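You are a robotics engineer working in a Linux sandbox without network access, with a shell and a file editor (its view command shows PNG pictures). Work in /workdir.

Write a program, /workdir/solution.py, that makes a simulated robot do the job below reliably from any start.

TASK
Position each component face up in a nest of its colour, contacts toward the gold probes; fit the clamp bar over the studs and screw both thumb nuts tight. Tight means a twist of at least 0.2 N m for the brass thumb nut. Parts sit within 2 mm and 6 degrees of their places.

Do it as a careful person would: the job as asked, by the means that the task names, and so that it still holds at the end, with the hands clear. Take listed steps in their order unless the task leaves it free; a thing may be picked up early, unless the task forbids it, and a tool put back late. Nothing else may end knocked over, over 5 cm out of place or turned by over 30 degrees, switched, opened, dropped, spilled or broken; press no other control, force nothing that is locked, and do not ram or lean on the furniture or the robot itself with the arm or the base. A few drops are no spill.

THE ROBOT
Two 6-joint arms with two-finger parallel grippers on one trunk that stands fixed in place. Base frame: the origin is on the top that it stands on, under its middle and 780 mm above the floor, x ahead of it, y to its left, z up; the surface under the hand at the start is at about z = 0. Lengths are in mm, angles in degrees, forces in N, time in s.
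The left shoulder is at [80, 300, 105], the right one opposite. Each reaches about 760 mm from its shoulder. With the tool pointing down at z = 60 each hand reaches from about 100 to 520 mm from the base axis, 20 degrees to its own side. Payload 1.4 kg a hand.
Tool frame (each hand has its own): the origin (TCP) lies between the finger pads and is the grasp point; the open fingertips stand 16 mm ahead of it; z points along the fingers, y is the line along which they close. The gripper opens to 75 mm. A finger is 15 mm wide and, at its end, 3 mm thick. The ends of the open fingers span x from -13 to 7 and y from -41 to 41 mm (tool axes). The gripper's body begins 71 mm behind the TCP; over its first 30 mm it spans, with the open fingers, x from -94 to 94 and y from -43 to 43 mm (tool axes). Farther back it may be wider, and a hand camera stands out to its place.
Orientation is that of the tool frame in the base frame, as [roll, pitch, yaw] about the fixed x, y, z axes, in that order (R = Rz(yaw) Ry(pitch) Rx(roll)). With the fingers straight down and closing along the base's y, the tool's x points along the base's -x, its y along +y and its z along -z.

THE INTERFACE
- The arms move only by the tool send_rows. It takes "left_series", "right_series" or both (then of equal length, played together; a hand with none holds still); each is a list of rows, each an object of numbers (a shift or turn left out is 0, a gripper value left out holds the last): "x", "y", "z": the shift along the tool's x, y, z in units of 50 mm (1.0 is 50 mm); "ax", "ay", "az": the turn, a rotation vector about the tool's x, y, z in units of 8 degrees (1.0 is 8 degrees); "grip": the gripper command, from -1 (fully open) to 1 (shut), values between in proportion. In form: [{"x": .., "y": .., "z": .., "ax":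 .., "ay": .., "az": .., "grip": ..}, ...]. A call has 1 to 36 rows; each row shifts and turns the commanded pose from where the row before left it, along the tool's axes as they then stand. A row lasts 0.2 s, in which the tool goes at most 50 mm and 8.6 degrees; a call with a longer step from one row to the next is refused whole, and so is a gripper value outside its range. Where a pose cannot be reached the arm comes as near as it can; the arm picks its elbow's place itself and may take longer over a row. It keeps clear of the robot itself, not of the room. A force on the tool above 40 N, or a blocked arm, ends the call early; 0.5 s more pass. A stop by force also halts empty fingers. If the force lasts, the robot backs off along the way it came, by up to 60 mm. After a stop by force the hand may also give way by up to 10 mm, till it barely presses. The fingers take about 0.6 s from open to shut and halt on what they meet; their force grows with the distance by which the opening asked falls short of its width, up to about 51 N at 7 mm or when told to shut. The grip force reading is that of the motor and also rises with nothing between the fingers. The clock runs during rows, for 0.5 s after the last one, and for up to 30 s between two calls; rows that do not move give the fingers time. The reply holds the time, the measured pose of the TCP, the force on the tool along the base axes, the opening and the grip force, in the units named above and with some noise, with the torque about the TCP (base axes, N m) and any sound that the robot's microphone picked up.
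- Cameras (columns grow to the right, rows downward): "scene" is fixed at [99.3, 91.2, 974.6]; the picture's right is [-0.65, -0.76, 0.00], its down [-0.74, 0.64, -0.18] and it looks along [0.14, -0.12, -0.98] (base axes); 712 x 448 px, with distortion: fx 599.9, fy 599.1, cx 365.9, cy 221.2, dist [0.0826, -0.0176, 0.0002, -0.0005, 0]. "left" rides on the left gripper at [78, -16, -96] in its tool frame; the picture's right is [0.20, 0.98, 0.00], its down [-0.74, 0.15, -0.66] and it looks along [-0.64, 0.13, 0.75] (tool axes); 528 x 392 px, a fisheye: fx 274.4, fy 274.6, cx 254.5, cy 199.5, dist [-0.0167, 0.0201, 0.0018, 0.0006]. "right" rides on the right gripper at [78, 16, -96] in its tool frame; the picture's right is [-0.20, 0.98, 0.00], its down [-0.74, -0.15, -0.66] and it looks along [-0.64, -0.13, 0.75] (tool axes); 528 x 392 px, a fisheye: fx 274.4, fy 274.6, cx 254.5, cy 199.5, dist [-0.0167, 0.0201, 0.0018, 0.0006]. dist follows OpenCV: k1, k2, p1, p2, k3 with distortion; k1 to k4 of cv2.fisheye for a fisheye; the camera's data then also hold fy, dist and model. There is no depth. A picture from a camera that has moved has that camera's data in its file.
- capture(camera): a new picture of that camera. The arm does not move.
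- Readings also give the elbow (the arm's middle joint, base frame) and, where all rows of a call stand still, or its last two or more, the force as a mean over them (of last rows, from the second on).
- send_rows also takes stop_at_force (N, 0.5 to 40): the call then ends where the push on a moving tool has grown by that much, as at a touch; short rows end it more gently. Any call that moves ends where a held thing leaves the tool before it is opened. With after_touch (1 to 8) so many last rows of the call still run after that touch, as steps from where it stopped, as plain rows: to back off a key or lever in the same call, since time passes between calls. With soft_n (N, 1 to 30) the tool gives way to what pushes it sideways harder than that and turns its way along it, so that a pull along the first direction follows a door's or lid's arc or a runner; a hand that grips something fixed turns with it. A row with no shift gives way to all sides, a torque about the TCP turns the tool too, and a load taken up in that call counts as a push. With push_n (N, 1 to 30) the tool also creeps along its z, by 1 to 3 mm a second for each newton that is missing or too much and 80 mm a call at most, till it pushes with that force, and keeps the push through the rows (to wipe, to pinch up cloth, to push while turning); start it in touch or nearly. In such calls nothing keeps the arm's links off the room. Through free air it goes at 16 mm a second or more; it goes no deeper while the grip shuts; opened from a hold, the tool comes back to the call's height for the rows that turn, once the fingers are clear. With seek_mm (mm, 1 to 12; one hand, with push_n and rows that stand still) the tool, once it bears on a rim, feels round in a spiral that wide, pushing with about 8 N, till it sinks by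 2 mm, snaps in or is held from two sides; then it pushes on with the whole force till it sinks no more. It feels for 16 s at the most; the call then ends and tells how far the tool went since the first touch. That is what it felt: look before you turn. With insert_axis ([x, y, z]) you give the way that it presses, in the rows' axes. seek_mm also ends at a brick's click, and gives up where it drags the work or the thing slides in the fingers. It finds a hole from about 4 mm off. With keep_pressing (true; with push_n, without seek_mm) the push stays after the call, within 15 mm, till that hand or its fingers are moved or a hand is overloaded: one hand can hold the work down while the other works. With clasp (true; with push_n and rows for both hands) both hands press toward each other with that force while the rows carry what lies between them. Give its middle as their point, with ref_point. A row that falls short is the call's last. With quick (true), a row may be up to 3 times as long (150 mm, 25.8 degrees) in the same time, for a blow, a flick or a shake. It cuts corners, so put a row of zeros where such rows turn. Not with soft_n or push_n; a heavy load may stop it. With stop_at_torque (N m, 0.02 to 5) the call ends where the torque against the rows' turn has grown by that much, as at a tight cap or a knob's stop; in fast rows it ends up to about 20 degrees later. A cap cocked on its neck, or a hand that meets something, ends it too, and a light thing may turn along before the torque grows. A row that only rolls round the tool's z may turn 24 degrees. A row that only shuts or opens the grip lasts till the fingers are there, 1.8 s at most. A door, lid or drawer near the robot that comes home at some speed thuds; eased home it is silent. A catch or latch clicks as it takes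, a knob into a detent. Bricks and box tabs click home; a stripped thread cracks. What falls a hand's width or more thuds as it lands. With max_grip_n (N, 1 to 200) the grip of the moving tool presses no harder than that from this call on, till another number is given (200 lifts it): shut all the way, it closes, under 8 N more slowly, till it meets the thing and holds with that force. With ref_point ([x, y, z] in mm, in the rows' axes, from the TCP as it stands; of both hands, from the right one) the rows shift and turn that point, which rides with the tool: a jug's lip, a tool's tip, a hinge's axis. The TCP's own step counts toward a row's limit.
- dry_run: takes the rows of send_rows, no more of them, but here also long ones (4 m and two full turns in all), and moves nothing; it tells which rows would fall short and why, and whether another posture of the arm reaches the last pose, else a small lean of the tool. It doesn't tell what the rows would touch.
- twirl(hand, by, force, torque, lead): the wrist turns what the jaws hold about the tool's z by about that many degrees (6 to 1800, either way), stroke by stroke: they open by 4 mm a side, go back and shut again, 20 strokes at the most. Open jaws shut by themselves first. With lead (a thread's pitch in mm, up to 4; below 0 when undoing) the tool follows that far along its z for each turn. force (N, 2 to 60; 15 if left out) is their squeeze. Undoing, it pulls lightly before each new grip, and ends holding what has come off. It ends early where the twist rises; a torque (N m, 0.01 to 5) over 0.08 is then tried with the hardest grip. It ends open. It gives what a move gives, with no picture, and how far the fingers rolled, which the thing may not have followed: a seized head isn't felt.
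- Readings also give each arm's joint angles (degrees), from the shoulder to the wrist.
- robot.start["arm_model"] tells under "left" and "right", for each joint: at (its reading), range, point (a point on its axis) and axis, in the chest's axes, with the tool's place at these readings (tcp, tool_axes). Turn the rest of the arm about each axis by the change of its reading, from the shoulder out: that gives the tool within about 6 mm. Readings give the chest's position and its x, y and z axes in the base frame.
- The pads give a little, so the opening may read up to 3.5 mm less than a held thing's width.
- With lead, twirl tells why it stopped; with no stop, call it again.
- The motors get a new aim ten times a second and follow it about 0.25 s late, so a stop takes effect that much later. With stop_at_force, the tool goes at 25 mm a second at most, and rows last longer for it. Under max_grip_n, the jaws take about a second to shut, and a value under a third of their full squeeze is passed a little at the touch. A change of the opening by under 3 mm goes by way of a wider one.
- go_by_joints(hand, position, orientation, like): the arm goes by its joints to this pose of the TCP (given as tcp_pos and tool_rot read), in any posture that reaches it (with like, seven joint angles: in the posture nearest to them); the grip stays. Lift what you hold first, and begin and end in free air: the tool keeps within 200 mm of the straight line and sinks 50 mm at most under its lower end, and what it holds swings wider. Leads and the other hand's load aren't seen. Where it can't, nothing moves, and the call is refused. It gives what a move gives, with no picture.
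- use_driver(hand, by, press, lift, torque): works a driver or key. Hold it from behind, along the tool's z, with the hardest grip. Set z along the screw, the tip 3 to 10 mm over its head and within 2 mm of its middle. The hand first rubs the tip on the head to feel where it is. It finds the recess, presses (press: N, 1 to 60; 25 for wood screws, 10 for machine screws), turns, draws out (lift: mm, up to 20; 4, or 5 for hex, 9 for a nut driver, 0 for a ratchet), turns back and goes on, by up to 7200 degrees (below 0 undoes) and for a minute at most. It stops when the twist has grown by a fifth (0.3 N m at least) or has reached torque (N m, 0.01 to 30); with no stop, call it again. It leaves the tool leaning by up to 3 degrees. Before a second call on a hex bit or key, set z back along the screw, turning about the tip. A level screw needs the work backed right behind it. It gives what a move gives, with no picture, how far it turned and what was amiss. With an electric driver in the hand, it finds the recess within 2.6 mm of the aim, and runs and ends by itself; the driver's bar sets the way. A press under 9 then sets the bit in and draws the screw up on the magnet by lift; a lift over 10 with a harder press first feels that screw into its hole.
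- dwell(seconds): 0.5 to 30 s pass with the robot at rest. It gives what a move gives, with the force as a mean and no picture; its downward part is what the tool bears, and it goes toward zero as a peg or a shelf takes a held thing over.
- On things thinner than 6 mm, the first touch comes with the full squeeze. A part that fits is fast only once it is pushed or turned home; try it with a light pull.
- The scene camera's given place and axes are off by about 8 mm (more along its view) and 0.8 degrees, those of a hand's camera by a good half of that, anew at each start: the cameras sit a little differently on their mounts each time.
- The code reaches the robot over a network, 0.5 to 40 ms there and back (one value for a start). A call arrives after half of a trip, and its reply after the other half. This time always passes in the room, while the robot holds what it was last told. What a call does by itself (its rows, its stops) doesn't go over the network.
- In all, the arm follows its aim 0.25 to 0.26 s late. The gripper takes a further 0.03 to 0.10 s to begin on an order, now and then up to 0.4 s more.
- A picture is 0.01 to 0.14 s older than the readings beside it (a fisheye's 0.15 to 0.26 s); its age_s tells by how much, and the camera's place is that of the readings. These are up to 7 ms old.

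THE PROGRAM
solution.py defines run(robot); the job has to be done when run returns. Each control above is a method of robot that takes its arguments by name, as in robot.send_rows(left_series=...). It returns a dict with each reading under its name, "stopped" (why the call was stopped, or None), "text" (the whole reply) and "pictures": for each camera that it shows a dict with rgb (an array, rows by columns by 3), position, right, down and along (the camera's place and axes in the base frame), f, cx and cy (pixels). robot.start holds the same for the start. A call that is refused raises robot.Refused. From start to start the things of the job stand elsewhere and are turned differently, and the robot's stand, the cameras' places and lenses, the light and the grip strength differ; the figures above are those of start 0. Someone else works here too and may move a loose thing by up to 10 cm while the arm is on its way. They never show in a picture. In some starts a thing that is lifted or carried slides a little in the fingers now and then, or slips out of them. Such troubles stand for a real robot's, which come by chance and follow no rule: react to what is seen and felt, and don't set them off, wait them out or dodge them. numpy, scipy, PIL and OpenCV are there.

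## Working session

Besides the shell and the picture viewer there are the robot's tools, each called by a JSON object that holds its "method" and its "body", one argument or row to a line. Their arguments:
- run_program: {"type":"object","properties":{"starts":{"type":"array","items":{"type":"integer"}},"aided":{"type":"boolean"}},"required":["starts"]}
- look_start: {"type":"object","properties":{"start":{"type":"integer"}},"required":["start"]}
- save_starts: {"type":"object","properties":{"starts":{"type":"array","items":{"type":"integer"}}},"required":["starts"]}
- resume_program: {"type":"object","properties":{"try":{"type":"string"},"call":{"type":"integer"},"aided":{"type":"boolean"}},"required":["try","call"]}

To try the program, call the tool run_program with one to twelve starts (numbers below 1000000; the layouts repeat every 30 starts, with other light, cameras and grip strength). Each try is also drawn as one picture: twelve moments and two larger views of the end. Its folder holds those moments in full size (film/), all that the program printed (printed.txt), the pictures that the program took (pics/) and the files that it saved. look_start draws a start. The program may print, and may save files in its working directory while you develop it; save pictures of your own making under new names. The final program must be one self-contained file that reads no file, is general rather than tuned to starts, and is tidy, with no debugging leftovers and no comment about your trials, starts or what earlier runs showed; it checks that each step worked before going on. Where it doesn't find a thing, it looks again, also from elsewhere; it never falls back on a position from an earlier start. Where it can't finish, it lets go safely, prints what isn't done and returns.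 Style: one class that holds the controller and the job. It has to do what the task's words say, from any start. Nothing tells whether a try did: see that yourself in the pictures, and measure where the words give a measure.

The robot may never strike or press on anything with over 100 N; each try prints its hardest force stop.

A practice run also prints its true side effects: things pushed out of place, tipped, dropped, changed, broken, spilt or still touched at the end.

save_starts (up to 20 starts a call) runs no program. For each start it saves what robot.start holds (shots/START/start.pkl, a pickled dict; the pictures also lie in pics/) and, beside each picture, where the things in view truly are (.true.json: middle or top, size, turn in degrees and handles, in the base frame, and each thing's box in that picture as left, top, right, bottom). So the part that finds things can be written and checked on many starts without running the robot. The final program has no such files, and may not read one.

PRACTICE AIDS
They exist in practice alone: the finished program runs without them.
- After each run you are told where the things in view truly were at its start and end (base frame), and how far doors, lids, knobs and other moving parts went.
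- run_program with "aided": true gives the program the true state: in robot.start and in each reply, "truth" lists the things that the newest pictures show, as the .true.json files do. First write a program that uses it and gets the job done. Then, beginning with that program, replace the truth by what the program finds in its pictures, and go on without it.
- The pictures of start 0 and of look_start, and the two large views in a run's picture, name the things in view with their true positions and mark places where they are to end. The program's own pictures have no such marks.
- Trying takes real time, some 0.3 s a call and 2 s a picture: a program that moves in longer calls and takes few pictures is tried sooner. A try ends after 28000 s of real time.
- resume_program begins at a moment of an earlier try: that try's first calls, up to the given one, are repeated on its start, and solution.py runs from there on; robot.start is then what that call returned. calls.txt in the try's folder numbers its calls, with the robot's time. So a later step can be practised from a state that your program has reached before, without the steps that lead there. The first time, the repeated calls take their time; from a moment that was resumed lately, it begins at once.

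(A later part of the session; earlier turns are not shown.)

```bash
cd /workdir; for d in runs/025*; do echo $d; grep -E "TUCK|TROUBLE|felt|Error" $d/out.txt | sed -E 's/^\[([0-9]+) [0-9]+\] +/\1 /; s/TUCK//; s/ +/ /g'; done
```

```text
runs/025_start0
43 felt [4.59 2.18 1.44] [0.1, -3.3, 4.3] T33/0
52 -1 -1 5 4 4.5 2.0 [2. 2.6 6.7] [ 0.1 -0.5 0.7] [0.0, 2.5, 0.8] T30/2
61 -1 -1 5 4 4.5 0 [2. 2. 6.9] [1.9 2. 2.5] [-0.2, 2.7, 1.6] T32/3
70 -1 -1 3 3 4.5 2.0 [1. 2.6 4.8] [-0.4 -0.5 0.9] [-0.9, 2.6, 0.8] T31/2
79 1 1 5 4 4.5 2.0 [1.9 2.7 6.9] [-0. 0.1 0.6] [1.4, -5.8, 3.5] T30/1
88 -1 -1 5 4 4.5 0 [2.8 1.8 5.7] [2.2 2. 2.7] [0.2, -2.0, 1.6] T32/3
97 1 -1 3 3 4.5 2.0 [2.8 1.2 7.1] [-0.1 -0.4 0.7] [1.1, -6.3, 3.8] T30/2
106 -1 1 5 4 4.5 2.0 [3.4 3.1 6.8] [0. 0.1 0.7] [0.1, 3.4, 1.2] T30/1
115 -1 -1 5 4 4.5 0 [2.6 2.7 7.8] [3.5 2.1 2.6] [-0.3, 1.8, 0.9] T32/3
124 1 1 3 3 4.5 2.0 [3.1 0.4 5.4] [-0.2 0.1 0.5] [0.1, -2.4, 3.5] T30/1
133 -1 1 5 4 4.5 2.0 [1.9 2.1 8.1] [ 3.3 -2.3 2.8] [-1.0, 1.7, 0.7] T32/2
142 -1 -1 5 4 4.5 0 [1.3 2.2 6. ] [-0.4 -0.5 0.7] [-0.4, 1.9, 1.1] T30/2
151 1 -1 3 3 4.5 2.0 [2.7 1.8 2.8] [ 0. -0.4 0.7] [0.4, -2.2, 2.9] T30/2
212 TROUBLE seating a red component a place is out of reach
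244 felt [3.07 1.69 1.78] [0.0, 0.9, 3.4] T32/1
253 -1 1 5 4 4.5 2.0 [2.2 1.8 6.8] [ 2.8 -3.1 2.5] [-0.7, 0.3, 4.3] T32/2
262 1 -1 5 4 4.5 0 [2.7 1.7 7.2] [-1.1 0.1 0.2] [-0.5, -0.9, 2.8] T29/1
271 1 1 3 3 4.5 2.0 [2.2 2.8 6.4] [-0.5 -2.4 2.6] [0.4, -0.3, 4.1] T32/3
280 -1 1 5 4 4.5 2.0 [2.7 1.8 7.2] [ 2.9 -3. 2.4] [-1.0, -0.6, 3.8] T32/3
289 -1 1 5 4 4.5 0 [2.6 1.6 6.4] [ 2.9 -2.9 2.4] [-0.9, -2.1, 3.3] T32/3
298 1 -1 3 3 4.5 2.0 [1.3 1.9 8. ] [-2.5 2.4 3.2] [0.6, 0.3, 4.7] T32/1
307 -1 -1 5 4 4.5 2.0 [3.4 0.8 8.1] [-1.1 -0.3 0.2] [0.4, -0.7, 2.8] T30/1
316 1 -1 5 4 4.5 0 [2.1 2. 5.9] [-1.9 2. 3.2] [0.4, 0.3, 5.0] T32/1
325 1 1 3 3 4.5 2.0 [2.6 2.4 8. ] [-1.1 0.2 0.4] [-0.4, -0.4, 5.9] T30/2
334 1 1 5 4 4.5 2.0 [2.4 2. 6.6] [-1.1 -0.3 0.4] [1.2, 1.1, 3.7] T30/2
343 -1 1 5 4 4.5 0 [2.2 3.4 7.7] [ 1.9 -3.5 3.1] [-1.3, -0.7, 4.3] T32/3
352 -1 1 3 3 4.5 2.0 [1.5 2. 7.1] [ 0.4 -2.6 2.7] [0.0, -1.6, 4.0] T32/3
361 1 -1 5 4 4.5 2.0 [2.6 2.2 6.4] [-1.2 -0.1 0.2] [1.6, 1.4, 4.2] T30/1
runs/025_start15
44 felt [ 2.37 3.38 -0.69] [1.0, -1.5, 3.2] T32/0
53 -1 -1 5 4 4.5 2.0 [1.5 1.7 5.9] [1.1 0.6 2.1] [0.2, -1.2, 3.8] T31/2
62 1 1 5 4 4.5 0 [3.1 0.9 6.9] [-1.7 2.1 3.8] [0.0, -0.7, 4.0] T33/2
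71 1 -1 3 3 4.5 2.0 [2.7 3.8 7. ] [-2.1 3.3 3.3] [-0.7, 1.5, 2.9] T32/2
80 -1 1 5 4 4.5 2.0 [1.7 1.1 8.1] [ 1. -0.5 1.9] [1.0, -0.7, 2.6] T31/1
89 -1 -1 5 4 4.5 0 [1.8 3.4 6.9] [0.1 2.3 3.4] [0.7, -0.3, 5.0] T32/3
98 1 -1 3 3 4.5 2.0 [2.5 2.2 6.4] [-1.3 3. 3.2] [-1.1, 1.2, 2.9] T32/2
107 -1 -1 5 4 4.5 2.0 [1.6 2. 5.8] [1. 0.7 2. ] [0.5, 0.6, 4.7] T31/2
116 -1 1 5 4 4.5 0 [1.9 2.2 7.4] [ 2.3 -2.7 3.2] [0.1, -0.3, 5.1] T32/1
125 1 -1 3 3 4.5 2.0 [3.2 3.2 8. ] [-3.2 3.4 3.2] [0.7, -0.3, 4.5] T32/3
134 -1 -1 5 4 4.5 2.0 [2.3 3. 4.6] [1. 0.8 2.1] [1.1, -0.1, 5.4] T31/3
143 -1 -1 5 4 4.5 0 [1.4 1.7 8. ] [0.1 2.4 3.5] [0.9, 0.2, 6.5] T33/3
152 -1 1 3 3 4.5 2.0 [1.8 2.3 6.8] [ 0.9 -0.3 1.7] [1.3, -1.1, 5.1] T31/1
161 1 -1 5 4 4.5 2.0 [1.4 1.2 6.1] [-0. 2.9 3.3] [-1.4, 2.2, 4.0] T32/2
170 1 -1 5 4 4.5 0 [1.9 2.6 7.4] [-3.4 3.2 3.2] [-0.5, 1.4, 5.1] T32/2
179 1 -1 3 3 4.5 2.0 [3.2 3.3 7.4] [-3.3 3.2 3.2] [-1.1, 1.6, 3.7] T32/3
188 -1 -1 5 4 4.5 2.0 [2.8 2.1 6.4] [1.1 2.1 3.1] [-0.4, 0.4, 7.4] T32/3
197 -1 1 5 4 4.5 0 [0.9 1.8 8.1] [ 1. -1.7 3.2] [1.7, -1.3, 7.6] T32/1
206 -1 -1 3 3 4.5 2.0 [1.7 2.2 6.7] [1. 3. 2.9] [0.9, -0.3, 6.7] T32/3
215 -1 -1 5 4 4.5 2.0 [2.1 2.1 7.5] [0.9 0.7 1.9] [0.8, -0.3, 7.0] T31/3
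224 -1 1 5 4 4.5 0 [1.4 2.3 6.6] [ 1.9 -2.5 3.2] [1.0, -0.4, 7.2] T32/1
233 -1 -1 3 3 4.5 2.0 [2.8 1.8 6.4] [2. 0.1 2.9] [2.4, 0.0, 6.6] T32/3
242 -1 1 5 4 4.5 2.0 [1.8 0.8 7.4] [ 0.8 -0.3 1.6] [1.2, -0.4, 6.7] T31/2
251 -1 -1 5 4 4.5 0 [3.3 2. 6. ] [2.2 0.8 2.2] [-0.8, 1.3, 5.9] T32/5
260 -1 1 3 3 4.5 2.0 [1.5 2.7 7.9] [ 0.8 -0.1 1.3] [0.8, -0.7, 6.6] T31/3
284 felt [ 0.31 -0.1 1.03] [1.4, -2.9, 5.1] T33/0
293 1 1 5 4 4.5 2.0 [2.2 2.4 7.3] [-1.1 -1. 2. ] [0.2, -0.5, 2.7] T31/3
302 -1 -1 5 4 4.5 0 [3.7 1.4 7.5] [-1. 1.2 2.7] [1.5, -1.3, 4.2] T32/2
311 -1 1 3 3 4.5 2.0 [2.5 2.7 6.4] [ 0.1 -2.4 2.9] [-0.9, 1.4, 2.1] T32/2
320 -1 -1 5 4 4.5 2.0 [3.1 1.8 7.1] [-1.1 1.1 2.3] [-1.9, 2.3, 0.4] T32/1
329 -1 -1 5 4 4.5 0 [1.2 3. 5. ] [-1.2 1.3 2.7] [0.6, -2.0, 3.5] T32/1
338 -1 1 3 3 4.5 2.0 [3. 1.8 7.1] [2. 1.2 3.2] [-1.0, 1.3, 1.4] T33/1
347 -1 -1 5 4 4.5 2.0 [3.2 1.6 7.4] [-0.6 1.8 2.7] [0.8, -2.1, 4.7] T32/2
356 -1 -1 5 4 4.5 0 [2. 2.7 5.6] [-1.8 1.2 2.8] [-2.4, 4.6, 2.0] T32/1
365 1 1 3 3 4.5 2.0 [3.3 2.4 5.8] [-1.2 -0.7 1.8] [-1.5, 2.0, 1.4] T31/2
374 -1 1 5 4 4.5 2.0 [2.5 1.9 7.5] [-1.6 -2.4 2.8] [-0.1, -1.6, 4.1] T32/1
383 -1 -1 5 4 4.5 0 [0.9 3.3 3. ] [-2.3 1.3 2.6] [2.2, -2.1, 4.9] T32/1
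392 -1 -1 3 3 4.5 2.0 [2.2 1.1 4.3] [-0.5 1.7 2.7] [-1.7, 2.7, 3.7] T32/2
401 -1 -1 5 4 4.5 2.0 [2.5 2.7 5.4] [-1.8 1.3 2.7] [1.3, -0.8, 4.3] T32/1
410 -1 1 5 4 4.5 0 [1.6 1.3 6.7] [ 2. -2.4 2.9] [-2.6, 1.3, 2.3] T32/2
419 1 1 3 3 4.5 2.0 [2.7 2.6 6. ] [-1.1 -0.9 1.8] [-0.9, 0.5, 3.4] T31/3
428 -1 -1 5 4 4.5 2.0 [2.4 2.2 4.5] [-1.6 1.7 2.7] [-0.8, 1.7, 2.4] T32/1
437 -1 1 5 4 4.5 0 [2.7 2.4 8.7] [ 2.8 -2.4 2.8] [-1.1, 0.9, 2.9] T32/2
446 -1 -1 3 3 4.5 2.0 [1.7 2.7 5.2] [-1.9 1.4 2.7] [1.0, 0.1, 5.0] T32/1
455 -1 1 5 4 4.5 2.0 [1.9 2.2 6.9] [-1. -3. 2.7] [-2.3, 1.9, 3.0] T32/1
464 1 1 5 4 4.5 0 [2.1 2.4 7.1] [-1. -0.5 1.8] [-0.7, 2.8, 1.8] T31/2
473 1 1 3 3 4.5 2.0 [2.8 1.2 6. ] [-1. -0.8 1.6] [0.2, 0.0, 4.2] T31/3
482 -1 1 5 4 4.5 2.0 [2.1 2.6 7. ] [-1.3 -3.1 2.7] [-1.6, 2.0, 2.6] T32/2
491 -1 -1 5 4 4.5 0 [0.3 3.9 3.4] [-1.3 2.1 2.5] [-0.2, 1.3, 4.3] T32/1
500 -1 -1 3 3 4.5 2.0 [1.7 2.2 6.2] [-2.3 1.6 2.6] [-0.4, 0.7, 3.9] T32/1
509 1 1 5 4 4.5 2.0 [1.7 2.1 7.3] [-0.9 -0.2 1.6] [0.0, -0.4, 3.5] T31/3
518 -1 -1 5 4 4.5 0 [2.5 1.2 7.6] [-1.5 1.6 2.6] [1.0, -1.0, 5.1] T32/1
527 -1 -1 3 3 4.5 2.0 [1.9 1.6 4.7] [-2.7 1.4 2.7] [0.7, -1.3, 4.5] T33/1
536 1 1 5 4 4.5 2.0 [2.5 3.4 8.6] [-0. -2.6 2.8] [-1.2, 1.8, 2.9] T33/4
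545 -1 -1 5 4 4.5 0 [1.7 2.5 4.1] [-1.4 1.9 2.7] [0.6, -0.4, 5.7] T32/1
554 -1 1 3 3 4.5 2.0 [3.9 3.6 6.5] [ 2.7 -3.8 2.5] [-0.4, 2.5, 4.8] T32/2
563 -1 -1 5 4 4.5 2.0 [1.3 4.1 6.2] [-1.7 2.3 2.5] [-0.2, 0.9, 4.0] T32/2
572 -1 1 5 4 4.5 0 [5.1 6.6 7.9] [ 5.3 -6.5 2.3] [-1.3, 1.8, 3.6] T32/3
581 -1 -1 3 3 4.5 2.0 [2.7 1.8 7.2] [ 1.7 -0.2 3. ] [0.5, 0.5, 5.6] T33/1
590 -1 1 5 4 4.5 2.0 [3.2 2.8 6.2] [ 0. -3.5 2.5] [-1.5, 2.4, 3.3] T33/2
599 -1 1 5 4 4.5 0 [2.5 2.1 4.4] [ 3.5 -3.2 2.6] [-3.9, 5.2, 2.3] T33/2
608 -1 1 3 3 4.5 2.0 [4. 3. 5.6] [ 0.4 -5.2 2.4] [-2.0, 2.0, 3.8] T32/3
617 -1 -1 5 4 4.5 2.0 [1.9 2.3 4.8] [-1.4 1.7 2.7] [-1.3, 2.0, 4.6] T33/2
626 -1 -1 5 4 4.5 0 [3.3 1.5 4.4] [2.7 1.9 2.8] [2.0, -0.5, 6.7] T33/1
635 -1 1 3 3 4.5 2.0 [1.3 3.8 2.2] [-0.2 -6.2 2.2] [-1.7, 2.0, 3.4] T32/3
644 -1 1 5 4 4.5 2.0 [3.5 2.5 4.1] [ 3.1 -3.1 2.6] [-1.2, 3.5, 4.7] T33/2
653 -1 1 5 4 4.5 0 [2.5 2.4 3.7] [ 3.5 -4.4 2.3] [-1.6, 1.5, 3.8] T32/2
662 -1 -1 3 3 4.5 2.0 [3.4 1.8 6.7] [1.8 2.1 2.7] [0.9, -0.3, 8.0] T33/1
671 -1 1 5 4 4.5 2.0 [3.4 4.2 2.8] [ 3.5 -5. 2.2] [-1.7, 2.3, 4.7] T32/3
680 -1 1 5 4 4.5 0 [2.8 4.1 2.4] [ 2.7 -4.3 2.1] [-1.5, 2.2, 5.0] T32/3
689 1 1 3 3 4.5 2.0 [2.8 1.8 2.5] [-2.2 -0.3 1.5] [-0.4, 0.6, 5.7] T32/6
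runs/025_start18
75 felt [2.47 2.11 0.66] [-1.2, 0.4, 2.2] T32/1
84 -1 -1 5 4 4.5 2.0 [1.5 1.7 7.6] [0. 0.1 0.1] [1.1, -0.4, 2.4] T29/0
93 -1 1 5 4 4.5 0 [2.1 2.3 7.2] [-0. 0.3 0.5] [-1.4, 1.6, 1.4] T30/2
102 -1 1 3 3 4.5 2.0 [1.4 1.7 7. ] [0.1 0.2 0.6] [-0.6, 1.7, 0.3] T30/2
111 1 1 5 4 4.5 2.0 [1.4 3. 6.9] [ 0.5 -1.9 2.9] [-0.6, 1.3, 2.0] T32/2
120 -1 1 5 4 4.5 0 [2.5 2.9 5.3] [-0. -0.1 0.5] [-1.6, 0.7, 1.5] T30/2
129 1 -1 3 3 4.5 2.0 [2.9 3.8 5.9] [ 0.5 -0. 0.5] [-0.3, -1.0, 4.0] T30/2
138 -1 1 5 4 4.5 2.0 [2.2 2.1 6.1] [-0. 0.3 0.6] [-2.2, 1.4, 1.1] T30/2
147 -1 -1 5 4 4.5 0 [1.3 1.6 6. ] [0.5 0.1 0.2] [0.2, -1.3, 3.4] T29/1
156 -1 -1 3 3 4.5 2.0 [1.8 0.4 8.5] [ 0.3 -0.2 0.2] [1.8, -1.4, 3.2] T29/1
165 -1 1 5 4 4.5 2.0 [1.2 2.2 6.8] [-0. 0.3 0.6] [-0.8, 1.6, 1.5] T30/2
174 1 1 5 4 4.5 0 [2.2 3.5 7.9] [ 0.7 -0.7 1.9] [-1.6, 0.9, 1.7] T31/2
183 1 1 3 3 4.5 2.0 [2.9 2.3 7.4] [0.3 0.2 0.4] [0.2, -1.0, 2.1] T30/2
237 felt [3.7 3.46 0.57] [1.3, -3.7, 5.5] T32/0
246 -1 1 5 4 4.5 2.0 [3. 2.1 7.8] [-0.7 1. 2.8] [0.3, -0.5, 3.3] T32/2
255 1 1 5 4 4.5 0 [1.7 1.6 5.3] [-1.2 -1.3 3. ] [0.0, -1.7, 5.5] T32/2
264 -1 -1 3 3 4.5 2.0 [1.1 1.5 7.9] [2.9 2.9 2.7] [-0.6, 0.1, 4.3] T32/3
273 1 -1 5 4 4.5 2.0 [0.9 3.4 6.4] [-0.5 2. 3.2] [0.5, -0.1, 3.7] T32/2
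282 1 -1 5 4 4.5 0 [3. 2.7 5.9] [-0.9 2.1 3.1] [0.2, -1.8, 4.6] T32/2
291 -1 -1 3 3 4.5 2.0 [3.4 2.9 7.8] [2.9 3. 2.7] [-0.8, 0.8, 3.3] T32/3
300 1 1 5 4 4.5 2.0 [2. 2.1 6.3] [-1.1 -0.8 1.8] [-0.6, -2.9, 5.8] T31/1
309 -1 -1 5 4 4.5 0 [2.3 1.6 5.7] [3.1 2.8 2.4] [-1.0, 1.4, 3.5] T31/4
318 1 1 3 3 4.5 2.0 [1.4 1.8 6.9] [-0.5 -0.3 3.3] [0.8, -1.1, 6.5] T32/1
327 1 1 5 4 4.5 2.0 [2.5 2.5 3.7] [-2.2 -2.8 3. ] [-0.7, -1.4, 5.3] T32/2
336 1 -1 5 4 4.5 0 [3.1 1.7 6.2] [-1.1 0.1 1.5] [0.0, -1.8, 4.0] T31/3
345 1 1 3 3 4.5 2.0 [2.2 1.8 6.8] [-0.9 0.2 1.6] [0.6, -2.1, 4.5] T31/2
354 -1 -1 5 4 4.5 2.0 [1.9 2.1 6.8] [1.7 2.9 2.6] [-1.2, 0.9, 3.8] T32/3
363 -1 1 5 4 4.5 0 [2.7 2.2 7.2] [ 0.5 -1.6 2.8] [0.1, -1.6, 7.0] T32/1
372 1 -1 3 3 4.5 2.0 [1.7 2.7 7.7] [-0.7 2.7 2.9] [0.4, -0.5, 6.3] T32/3
381 1 -1 5 4 4.5 2.0 [2.2 2.2 6.3] [-2. 0.2 2.1] [-0.2, -0.4, 6.1] T32/4
390 1 1 5 4 4.5 0 [1.4 1.5 7.8] [-0.7 -0.4 1.5] [0.1, -1.3, 5.1] T31/2
399 1 -1 3 3 4.5 2.0 [1.4 3.3 8.2] [-0.1 3.3 2.9] [-0.8, -0.1, 5.1] T33/4
408 1 -1 5 4 4.5 2.0 [1.3 2.8 7.2] [-0.9 0.2 1.2] [1.2, -1.9, 5.4] T31/4
```

```bash
cd /workdir && wc -l src/*.py && cat src/d_job.py | sed -n 1,520p
```

```text
  434 src/a_base.py
  249 src/b_parts.py
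  113 src/c_arm.py
  826 src/d_job.py
 1622 total


# -------------------------------------------------------------------------------- the job

CLEAR = 74.0                                # fingers and load travel above this height
NEAREST = 155.0                             # and no nearer than this to the arm's base
MOST_LEAN = 24.0                            # of the tool near the table
MOST_LEAD = np.array([7, 7, 10, 2.5, 2.5, 2.5])     # of the commanded pose over a blocked tool
SNUG, TIGHT, FIRM = 0.16, 0.29, 0.4         # twists as read, in N m, with room for the joints' friction
LEVELS = (2.0, 19.0, 31.0, 43.0, 55.0)      # at which a loose part may lie: on the table, on the fixture
ATTEMPTS = 6
# For each kind of part: the height of the fingertips above its underside, the quality of a fit
# that counts as seeing it, how far above its place it meets the guides or studs, and the heights
# above its place below which it is pressed in turn.
GRIP_HEIGHT = {"component": 2.0, "bar": 2.5, "nut": 7.5}
SURE = {"component": 0.85, "bar": 0.55, "nut": 0.85}
ENTRY = {"component": GUIDE_TOP - NEST_FLOOR, "bar": STUD_TOP - COLLAR_TOP,
         "nut": STUD_TOP - COLLAR_TOP - SIZE["bar"][2]}
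STAGES = {"component": [1.3], "bar": [21.0, 12.0, 2.0], "nut": [10.0]}


class Job:
    """Drives the arms, one at a time, through the whole job."""

    def __init__(self, robot):
        self.robot = robot
        self.reading = robot.start
        self.arms = [make_arm(robot.start, hand) for hand in ("left", "right")]
        self.scene = None                   # the latest view of the scene camera
        self.ground = None                  # the table's colour
        self.fixture = None
        self.seen = None                    # the fixture as the hand that holds a part last saw it
        self.colours = []                   # of the nests
        self.misses = []                    # the tool poses of picks that failed
        self.held = None                    # the part in the hand
        self.fitted = []                    # the parts that are in their places
        self.verdicts = {}                  # whether an arm could go to a tool pose

    # ---- moving

    def read(self, name):
        return self.reading[f"{self.arm.hand}_{name}"]

    def tool(self):
        """The true pose of the tool at work."""
        return true_pose(posture(self.arm, read_pose(self.reading, self.arm.hand)), self.arm.errors)

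    def rows(self, poses, stride, turn=8.4):
        """Rows that lead the commanded pose through these nominal poses."""
        rows, start = [], self.arm.command
        for end in poses:
            whole = unpose(inv(start) @ end)
            count = int(max(norm(whole[:3]) / stride, norm(whole[3:]) / turn)) + 1
            way = [between(start, end, share) for share in np.linspace(0, 1, count + 1)]
            for before, after in zip(way, way[1:]):
                step = unpose(inv(before) @ after) / [50, 50, 50, 8, 8, 8]
                rows.append(dict(zip(("x", "y", "z", "ax", "ay", "az"), step.round(7).tolist())))
            start = end
        return rows

    def play(self, poses, stride=30.0, opening=None, **options):
        """Go through nominal poses and come to rest. Tells whether nothing cut that short."""
        arm = self.arm
        rows = self.rows(list(poses) + [poses[-1]], stride)
        if opening is not None:
            rows[0]["grip"] = float(np.clip(1 - 2 * opening / FULL_OPENING, -1, 1))
        arm.command, arm.parked = poses[-1], False
        for first in range(0, len(rows), 36):
            self.reading = self.robot.send_rows(**{arm.hand + "_series": rows[first:first + 36]}, **options)
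            if self.reading["stopped"] or "out of reach" in self.reading["text"]:
                log("STOP", self.reading["stopped"], [l for l in self.reading["text"].split("\n") if "reach" in l])  # dev
                arm.command = read_pose(self.reading, arm.hand)
                return False
        return True

    def jaws(self, opening, **options):
        self.play([self.arm.command], opening=opening, **options)

    def move(self, goal, **options):
        """Move the tool straight to a true pose."""
        return self.play([nominal_pose(self.arm, goal)], **options)

    def nudge(self, goal, gain=1.0, **options):
        """Shift the commanded pose by what the tool still lacks to a true pose."""
        now, wanted = read_pose(self.reading, self.arm.hand), nominal_pose(self.arm, goal)
        lead = unpose(inv(wanted) @ self.arm.command @ inv(now) @ between(now, wanted, gain))
        return self.play([wanted @ pose(*np.clip(lead, -MOST_LEAD, MOST_LEAD))], **options)

    def settle(self, goal, within):
        """Work against the joints' friction until the tool stands at a true pose."""
        for _ in range(3):
            miss = unpose(inv(goal) @ self.tool())
            log("   settle", miss)  # dev
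            if np.all(np.abs(miss) < within):
                break
            self.nudge(goal, 0.7)

    def hover(self, tool, clear=CLEAR):
        """The pose above a tool pose at which fingers and load are clear, leaning if reach needs it."""
        points = np.concatenate(finger_solids(FULL_OPENING))
        if self.held:
            points = np.r_[points, apply(self.held.in_hand, corners(SIZE[self.held.kind]))]
        outward, across = pose(rz=bearing(self.arm, tool[:3, 3]))[:3, :2].T
        for lean in range(0, 46, 3):
            above = turn_about(tool[:3, 3], across, -lean) @ tool
            above[:3, 3] += outward * max(0.0, NEAREST - distance(self.arm, tool[:3, 3]))
            above[2, 3] += max(0.0, clear - apply(above, points)[:, 2].min())
            if reach_margin(self.arm, above) > 2:
                return above
        raise Trouble("a place is out of reach")

    def keep_step(self):
        """In free air: if the commanded pose has strayed from the tool, set it to where the tool is."""
        here = read_pose(self.reading, self.arm.hand)
        if norm(unpose(inv(here) @ self.arm.command) / [3, 3, 4, 1, 1, 1]) > 1:
            log("   SYNC", unpose(inv(here) @ self.arm.command))  # dev
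            with contextlib.suppress(self.robot.Refused):
                self.reading = self.robot.go_by_joints(hand=self.arm.hand, position=list(self.read("tcp_pos")),
                                                       orientation=list(self.read("tool_rot")))
                self.arm.command = here

    def rise(self):
        """Lift the hand clear of everything."""
        now = self.tool()
        above = self.hover(now)
        if above[2, 3] > now[2, 3] + 4:
            upright = pose(z=min(25.0, above[2, 3] - now[2, 3])) @ now
            way = [upright, above] if reach_margin(self.arm, upright) > 1 else [above]
            self.play([nominal_pose(self.arm, frame) for frame in way], stride=20.0)
        self.keep_step()

    def route(self, goal):
        """Nominal poses along which all joints turn evenly to a true pose."""
        start, end = (inverse(self.arm, frame)[0] for frame in (self.arm.command, nominal_pose(self.arm, goal)))
        count = int(np.abs(end - start).max() / 16) + 1
        return [forward(self.arm, joints)[0] for joints in np.linspace(start, end, count + 1)[1:]]

    def can_go(self, tool, arm=None):
        """Whether an arm keeps clear of the robot on its way down to a true pose.

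        For the arm that is not at work, only what was refused before is ruled out.
        """
        arm = arm or self.arm
        key = (arm.hand, tool.round(1).tobytes())
        if arm is self.arm:
            way = self.route(self.hover(tool)) + [nominal_pose(arm, tool)]
            reply = self.robot.dry_run(**{arm.hand + "_series": self.rows(way, 500, 60)})
            if "fall short" in reply["text"]: log("   dry", reply["text"][-150:])  # dev
            self.verdicts[key] = "fall short" not in reply["text"]
        return self.verdicts.get(key, True)

    def swing(self, yaw):
        """Draw the arm in and turn it to a bearing, but no farther toward the trunk than it is safe to."""
        base = self.arm.points[0]
        yaw = max(yaw, -50) if base[1] > 0 else min(yaw, 50)
        self.play(self.route(pose(*base[:2], rz=yaw) @ pointing_down(190, 0, 125)), 45.0)

    def travel(self, tool, clear=CLEAR, opening=FULL_OPENING):
        """Go to the hover pose above a tool pose; an empty hand opens on the way."""
        if self.arm.parked:
            self.swing(bearing(self.arm, tool[:3, 3]))
        self.rise()
        way = self.route(self.hover(tool, clear))
        return self.play(way) if self.held else self.play(way, 45.0, opening)

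    def park(self):
        self.rise()
        self.swing(bearing(self.arm, self.tool()[:3, 3]))
        self.swing(75 * np.sign(self.arm.points[0, 1]))
        self.arm.parked = True

    def use(self, arm):
        """Hand the work over to an arm, with the other one out of its way."""
        if arm is not self.arm and not self.arm.parked:
            self.park()
        self.arm = arm
        if not arm.calibrated:
            self.calibrate()

    # ---- looking

    def look(self):
        """A view of the hand's camera, without the fingers."""
        arm, tool = self.arm, self.tool()
        picture = self.robot.capture(camera=arm.hand)["pictures"][arm.hand]
        view = make_view(picture, tool @ arm.mount, arm.balance)
        return masked(view, [apply(tool, solid) for solid in finger_solids(self.read("gripper_width"))], 2)

    def look_down_on(self, spot, turn=0.0):
        """A view of a spot, from the hand that is best placed for it."""
        self.use(min(self.arms, key=lambda arm: max(distance(arm, spot), 465) - (arm is self.arm)))
        above = pointing_down(min(distance(self.arm, spot) - 20, 450), 0, spot[2], turn)
        self.travel(pose(*self.arm.points[0, :2], rz=bearing(self.arm, spot)) @ above)
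        return self.look()

    def look_at_scene(self):
        """Park both arms, take a new view of the scene camera and see where the fixture stands."""
        at_work = self.arm
        for self.arm in sorted(self.arms, key=lambda arm: arm is not at_work):
            if not self.arm.parked:
                self.park()
        self.arm = at_work
        picture = self.robot.capture(camera="scene")["pictures"]["scene"]
        view = make_view(picture, given_pose(picture))
        spotted = spot_fixture(view, self.fixture, any(part.kind == "bar" for part in self.fitted))
        log("scene", None if spotted is None else unpose(spotted))  # dev
        if spotted is not None and (self.fixture is None or norm(unpose(inv(self.fixture) @ spotted)) > 6):
            self.fixture = spotted
        if self.fixture is None:
            raise Trouble("the fixture was not found")
        self.scene = make_view(picture, view.pose, white_balance(view, self.fixture))
        near_table = pixels(view, plane_grid(80, 250, 10) + [130, 0, 0])
        self.ground = np.median(sample(self.scene.rgb, near_table), (0, 1))
        self.colours = self.colours or nest_colours(self.scene, self.fixture)
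        log("bins", [(b.min(0)[:2].round(), b.max(0)[:2].round()) for b in bin_solids(self.scene)])  # dev

    def fit_fixture(self, view, prior, spread, reaches):
        loaded = [np.sort(apply(part.place, corners(SIZE[part.kind])), 0)[[0, -1]] for part in self.fitted]
        return fit_outline(view, lambda frame: fixture_outline(view, frame, self.colours, loaded),
                           prior, spread, reaches)

    def calibrate(self):
        """Find the errors of the arm at work and its camera's mount from views of the fixture."""
        arm, shots = self.arm, []
        toward = pose(*arm.points[0, :2], rz=bearing(arm, self.fixture[:3, 3]))
        reach = min(distance(arm, self.fixture[:3, 3]), 420.0)
        for short, yaw, sideways, forwards in ((0, 95, 0, 0), (90, 80, 0, 0), (0, 45, 12, 0), (70, 10, 0, -12),
                                               (0, -10, 0, 0), (0, -45, -12, 0), (90, -80, 0, 0), (0, -95, 0, 0)):
            over = toward @ pointing_down(max(reach - short, 170.0), 0, 0, yaw)
            self.travel(over @ pose(35, rx=sideways, ry=forwards), 90.0)
            shots.append((posture(arm, read_pose(self.reading, arm.hand)), self.look()))
        mean = {**shots[0][1].lens, "rgb": np.mean([view.lens["rgb"] for _, view in shots], 0)}
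        arm.mount, share = fit_mount(make_view(mean, arm.mount), self.read("gripper_width"))
        log("mount", unpose(arm.mount), share)  # dev
        sightings, balances = [], []
        for stance, view in shots:
            roughs = (align_nests(view, self.fixture @ pose(rz=turn), self.colours) for turn in (-8, 0, 8))
            found, share, count = max((self.fit_fixture(view, rough, [15, 15, 15, 5, 5, 5], (16, 12, 8, 4, 2))
                                       for rough in roughs), key=lambda fit: fit[2])
            log(" cal", unpose(inv(self.fixture) @ found), share, count)  # dev
            if share > 0.75 and count > 60:
                sightings.append((stance, self.fixture @ inv(found) @ view.pose @ inv(arm.mount)))
                balances.append(white_balance(view, found))
        if len(sightings) < 4:
            raise Trouble("the hand's camera did not show the fixture clearly")
        arm.errors, arm.calibrated = fit_errors(sightings), True
        arm.balance = arm.balance * np.median(balances, 0)
        log("errors", arm.hand, len(sightings), arm.errors, np.abs([unpose(inv(b) @ true_pose(a, arm.errors)) for a, b in sightings]).max(0))  # dev
        mark(self, "cal")  # dev

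    def seen_fixture(self, view):
        """Where the fixture lies in this view, which makes up for what calibration left over."""
        if self.held:
            view = masked(view, [apply(self.tool() @ self.held.in_hand, corners(SIZE[self.held.kind]))])
        found, share, _ = self.fit_fixture(view, self.fixture, [1.5, 1.5, 1.5, 0.5, 0.5, 0.5], (7, 4, 2))
        if share < 0.8:
            moved, better, _ = self.fit_fixture(view, self.fixture, [8, 8, 3, 1, 1, 4], (14, 8, 4, 2))
            log("   wide", round(share, 2), round(better, 2))  # dev
            if better > share + 0.1:
                found, share = moved, better
        log("   fixture", unpose(inv(self.fixture) @ found), round(share, 2), _)  # dev
        if share < 0.6:
            raise Trouble("the fixture is not where it was")
        if norm(unpose(inv(self.fixture) @ found)[[0, 1, 5]]) > 5:
            self.fixture = pose(*found[:2, 3], rz=yaw_of(found))
        return found

    def without_lookalikes(self, view, part):
        """For a nut, the view without the other things on the fixture that look like brass."""
        if part.kind != "nut":
            return view
        solids = [corners((NEST[0], 10, 14)) + [x, 29 * np.sign(y), PLATE[2]]
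                  for (x, y), colour in zip(NESTS, self.colours) if colour == "yellow"]
        solids += [apply(other.place, hull_points("nut"))
                   for other in self.fitted if other.kind == "nut" and other is not part]
        return masked(view, [apply(self.fixture, solid) for solid in solids], 2)

    def at_fixture(self, frame, margin=0.0):
        """Whether a pose lies over the fixture's plate or within a margin of it."""
        return np.all(np.abs(apply(inv(self.fixture), frame[:3, 3])[:2]) < PLATE[:2] + margin)

    def visible(self, view, part, hint):
        """The poses of the loose parts like this one in a view of the hand's camera."""
        view, length = self.without_lookalikes(view, part), SIZE[part.kind][0]
        guesses = [hint]
        for height in LEVELS if self.at_fixture(hint, 3 * length) else LEVELS[:1]:
            below = pose(*hint[:2, 3], height, rz=yaw_of(hint))
            guesses += [guess for guess in guess_parts(view, part.kind, part.colour, height) + [below]
                        if height == LEVELS[0] or self.at_fixture(guess, length)]
        fits = [locate(view, part.kind, guess) for guess in guesses if norm((guess - view.pose)[:2, 3]) < 220]
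        known, found = [self.fixture @ other.place for other in self.fitted if other.kind == part.kind], []
        for frame, quality in sorted(fits, key=lambda pair: -pair[1]):
            if quality > 0.5: log("   cand", unpose(frame), round(quality, 2))  # dev
            spots = pixels(view, [each[:3, 3] for each in [frame] + known + found])
            if quality > SURE[part.kind] and np.all(norm(spots[1:] - spots[0], axis=1) > 18):
                found.append(at_rest(view, part.kind, frame))
        return found

    def lookouts(self, part):
        """Poses worth a look for a part: where it was last, what the scene shows, then everywhere."""
        on_fixture = [self.fixture @ pose(x) for x in (-45, 45)]
        if part.pose is not None:
            yield from [part.pose] + (on_fixture if self.at_fixture(part.pose, 30) else [])
        for fresh in (False, True):
            if fresh:
                self.look_at_scene()
            guesses = [fit_part(self.scene, part.kind, guess, [4, 4, 1, 1, 1, 8])
                       for guess in guess_parts(self.scene, part.kind, part.colour, LEVELS[0])
                       if not self.at_fixture(guess)]
            log("  scene guesses", [(g[:2, 3].round().tolist(), round(float(q), 2)) for g, q in guesses])  # dev
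            for guess, quality in sorted(guesses, key=lambda pair: -pair[1]):
                if quality > (0.3 if fresh else 0.6):
                    yield guess
        yield from on_fixture
        for x, y in itertools.product((330, 180), range(-200, 601, 160)):
            yield pose(x, y)

    def find(self, part):
        """Look for a loose part of the right kind and colour. Notes its pose and gives the view."""
        for hint in self.lookouts(part):
            spot = hint[:3, 3]
            if min(distance(arm, spot) for arm in self.arms) > 520:
                continue
            view = self.look_down_on(spot)
            log("  lookout", spot, self.arm.hand)  # dev
            found = self.visible(view, part, hint)
            if found:
                nearest = min(found, key=lambda frame: norm(frame[:3, 3] - spot))
                if part.pose is None and norm(nearest[:2, 3] - spot[:2]) < 15:
                    # Make the scene camera agree with the hand's around the part.
                    self.scene.pose = pose(*nearest[:2, 3] - spot[:2]) @ self.scene.pose
                part.pose = nearest
                return view
        raise Trouble("it was not found")

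    # ---- planning

    def grasps(self, kind, leans=(0,), twists=(0,), shifts=(0,)):
        """The ways to hold a part, each with the tool's pose in the part's frame.

        A twisted grasp or one shifted aside is for parts that lie too near the robot for any other.
        """
        toward_camera = 15.0 if kind == "bar" else -1.0
        return [Record(yaw=yaw, awkward=abs(lean) / 3 + abs(twist) + abs(shift) / 2,
                       dbg=(yaw, lean, twist, shift),  # dev
                       opening=2 * SIZE[kind][int(yaw % 180 == 0)] + 13 + 0.4 * abs(twist) + 2 * abs(shift),
                       tool=pointing_down(0, 0, GRIP_HEIGHT[kind] + 3, yaw + twist)
                       @ pose(toward_camera, shift, ry=lean) @ pose(z=3 - TIP))
                for yaw in range(0, 360, {"component": 90, "bar": 180, "nut": 30}[kind])
                for lean, twist, shift in itertools.product(leans, twists, shifts)]

    def free_places(self, part):
        return [place for place in part.places
                if all(norm((place - other.place)[:3, 3]) > 1 for other in self.fitted)]

    def finishes(self, part):
        """The arms and upright grasps with which a part can be fitted, and the free place for each."""
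        grasps = [grasp for grasp in self.grasps(part.kind) if part.kind == "nut" or grasp.yaw % 180 == 0]
        found = []
        for arm, place, grasp in itertools.product(self.arms, self.free_places(part), grasps):
            tool = self.fixture @ place @ grasp.tool
            margin = min(reach_margin(arm, pose(z=height) @ tool) for height in (0, ENTRY[part.kind] + 10))
            if margin > 3 and self.can_go(tool, arm):
                found.append(Record(arm=arm, place=place, grasp=grasp, margin=min(margin, 20)))
        if not found:
            raise Trouble("its place is out of reach")
        return found

    def risk_from(self, views):
        """A function that tells how cramped the hand would be at a pose; 0 means plenty of room.

        It counts coming near the bins or the fixture, having the view cut off by a bin, standing low
        in room that no view shows free and, weighted by wary, hanging over big things of unknown height.
        """
        sights = [(view, bare_mask(view, self.ground)) for view in views]
        fixture = [corners(PLATE), corners((58, 39, COLLAR_TOP))]
        fixture += [corners((5, 5, STUD_TOP)) + [x, 0, 0] for x in (-STUD_X, STUD_X)]
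        fixture += [apply(part.place, hull_points(part.kind)) for part in self.fitted]
        fixture, bins = [apply(self.fixture, solid) for solid in fixture], bin_solids(self.scene)
        low = low_mask(self.scene, self.ground, fixture + bins)

        def in_doubt(points):
            hidden = np.all([sample(bare, pixels(view, points)) == 0 for view, bare in sights], 0)
            return np.mean(hidden & (points[:, 2] < CLEAR - 6))

        def risk(tool, opening, wary=0.15):
            fingers, rest = (apply(tool, points) for points in hand_points(opening + 5))
            sight = apply(tool, np.linspace(TIP * UP, UNDERSIDES[-1][0], 12))
            room = min(clearance(np.r_[fingers, rest], fixture), clearance(np.r_[fingers, rest, sight], bins) - 10)
            overhang = np.mean(sample(low, pixels(self.scene, rest)) == 0)
            self.dbg = round(room), round(float(overhang), 2); self.low = low  # dev
            return in_doubt(fingers) + 2 * in_doubt(rest) + max(0, 6 - room) / 25 + wary * overhang

        return risk

    def plan(self, part, view):
        """The best pick: an arm, a grasp, and the finish that suits them if there is one."""
        finishes, risk = self.finishes(part), self.risk_from([view, self.scene])
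        for grasps in (self.grasps(part.kind, (0, -15, 15, -23, 23, -30, 30, -46, 46, -70, 70)),
                       self.grasps(part.kind, (0, -23, 23), (0, -20, 20), (0, -17, 17))):
            picks = []
            for arm, grasp in itertools.product(self.arms, grasps):
                tool = part.pose @ grasp.tool
                if 180 - tilt_of(tool) > MOST_LEAN or grasp.opening > FULL_OPENING + 5:
                    continue
                margin = min(reach_margin(arm, tool @ pose(z=-height)) for height in (0, 20))
                if margin < 2.5:
                    continue
                missed = sum(norm(unpose(inv(miss) @ tool)) < 12 for miss in self.misses)
                finish = max((each for each in finishes if each.arm is arm and not grasp.awkward
                              and (part.kind != "component" or each.grasp.yaw == grasp.yaw)),
                             key=lambda each: each.margin, default=None)
                merit = (min(margin, 12) + (20 + finish.margin / 4 if finish else 0) + 8 * (arm is self.arm)
                         - 150 * risk(tool, grasp.opening) - grasp.awkward - 60 * abs(tool[2, 1]) - 20 * missed)
                picks.append(Record(arm=arm, grasp=grasp, finish=finish, finishes=finishes, merit=merit))
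                picks[-1].dbg = (arm.hand[0], *grasp.dbg, round(margin), round(float(risk(tool, grasp.opening)), 2), self.dbg, finish and round(finish.margin), round(merit))  # dev
            log("  plan", [p.dbg for p in sorted(picks, key=lambda p: -p.merit)[:4]])  # dev
            for pick in sorted(picks, key=lambda each: -each.merit):
                if self.can_go(part.pose @ pick.grasp.tool, pick.arm):
                    log("  chosen", pick.dbg)  # dev
                    return pick
        raise Trouble("it lies where no hand can take it")

    def footprint(self, part, frame):
        """Points of the table that a part put down at this pose needs free, with the fingers."""
        length, width, _ = SIZE[part.kind]
        return apply(frame, plane_grid(length + 20, width + 24, 3))

    def resting_tool(self, part, spot):
        """The tool pose that sets the held part down at a spot, as level as the tool may lean."""
        tool = spot @ inv(part.in_hand)
        excess = max(0.0, 180 - tilt_of(tool) - MOST_LEAN)
        tool = turn_about(spot[:3, 3], unit(np.cross(tool[:3, 2], -UP)), excess) @ tool
        return pose(z=-apply(tool @ part.in_hand, hull_points(part.kind))[:, 2].min()) @ tool

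    def free_spots(self, part, finishes):
        """Bare places for the held part from which it can be taken for one of the finishes."""
        def roomy(tool):
            return risk(tool, 2 * SIZE[part.kind][1] + 13, wary) < 0.12

        bare, risk = bare_mask(self.scene, self.ground), self.risk_from([self.scene])
        middle = (self.tool()[:2, 3] + self.fixture[:2, 3] + [200, 0]) / 3
        grid = itertools.product(range(130, 400, 20), range(-240, 560, 20))
        for wary, (x, y) in itertools.product((10, 0.2), sorted(grid, key=lambda xy: norm(xy - middle))):
            if min(distance(arm, (x, y)) for arm in self.arms) < NEAREST + 15:
                continue
            choices = []
            for yaw in range(0, 360, 15 if part.kind == "bar" else 30):
                spot = pose(x, y, rz=yaw)
                if not sample(bare, pixels(self.scene, self.footprint(part, spot))).all():
                    continue
                tool = self.resting_tool(part, spot)
                margin = reach_margin(self.arm, pose(z=20) @ tool)
                if margin > 6 and roomy(tool) and (not finishes or any(
                        reach_margin(each.arm, pose(z=20) @ spot @ each.grasp.tool) > 12
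                        and roomy(spot @ each.grasp.tool) for each in finishes)):
                    choices.append((margin, spot))
            for _, spot in sorted(choices, key=lambda pair: -pair[0]):
                if self.can_go(self.resting_tool(part, spot)):
                    yield spot
                    break

    # ---- handling

    def track(self, part):
        """Update the pose of a loose part from a new view."""
        view, fits = self.without_lookalikes(self.look(), part), []
        for shift in [np.zeros(3), *circle(6) * 6]:
            fits.append(fit_part(view, part.kind, pose(*shift) @ part.pose, [4, 4, 1.5, 1, 1, 3]))
            if fits[-1][1] > SURE[part.kind]:
                break
        found, quality = max(fits, key=lambda pair: pair[1])
        log("  pick", len(fits), unpose(found), round(quality, 2))  # dev
        if quality < SURE[part.kind] - 0.1:
            raise Trouble("it is no longer where it was seen")
        part.pose = at_rest(view, part.kind, found)

    def pick(self, part, grasp, opening):
        """Close in on a part under the camera's guidance and grip it."""
        self.misses.append(part.pose @ grasp)
        self.travel(part.pose @ grasp, opening=opening)
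        above = SIZE[part.kind][2] - GRIP_HEIGHT[part.kind]
        for height in (above + 16, above + 2, 0.0):
            self.track(part)
            goal = part.pose @ grasp @ pose(z=-height)
            if not self.nudge(goal, stride=20.0) or (self.tool() - goal)[2, 3] > 9:
                raise Trouble("the hand did not get to it")
        self.settle(part.pose @ grasp, [1.5, 2.0, 1.0, 2, 2, 2])
        if norm((part.pose @ grasp - self.tool())[:3, 3]) > 4.5:
            raise Trouble("something is in the way of the hand")
        part.in_hand = inv(grasp)
        part.in_hand[:3, 3] = (inv(self.tool()) @ part.pose)[:3, 3] * [1, 0, 1]
        self.jaws(0.0, max_grip_n=25 if part.kind == "component" else 200)
        log("  width", self.read("gripper_width"), self.read("finger_force"))  # dev
        self.held = part
        self.scene = masked(self.scene, [apply(part.pose, corners(SIZE[part.kind] + [6, 6, 0]))])
        self.check_hold()
        self.misses.pop()

    def check_hold(self):
        if not -4.0 < self.read("gripper_width") - 2 * SIZE[self.held.kind][1] < 8.0:
            self.release(13.0)
            raise Trouble("it is not in the fingers")

    def along_sight(self, in_hand, deeper):
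        """A pose in the hand, moved along the camera's line of sight to lie so much deeper."""
        sight = (in_hand - self.arm.mount)[:3, 3]
        return pose(*sight * deeper / sight[2]) @ in_hand

    def watch(self):
        """See in one picture how the part sits in the hand and where the fixture is.

        That tells too little of a component's depth and tilt in the fingers, so these are kept.
        """
        self.check_hold()
        part, tool, view = self.held, self.tool(), self.look()
        expected, plain = tool @ part.in_hand, self.without_lookalikes(view, part)
        small = part.kind == "component"
        found, quality = fit_part(plain, part.kind, expected, [3, 0.5, 3, 0.5, 1 if small else 6, 0.5])
```

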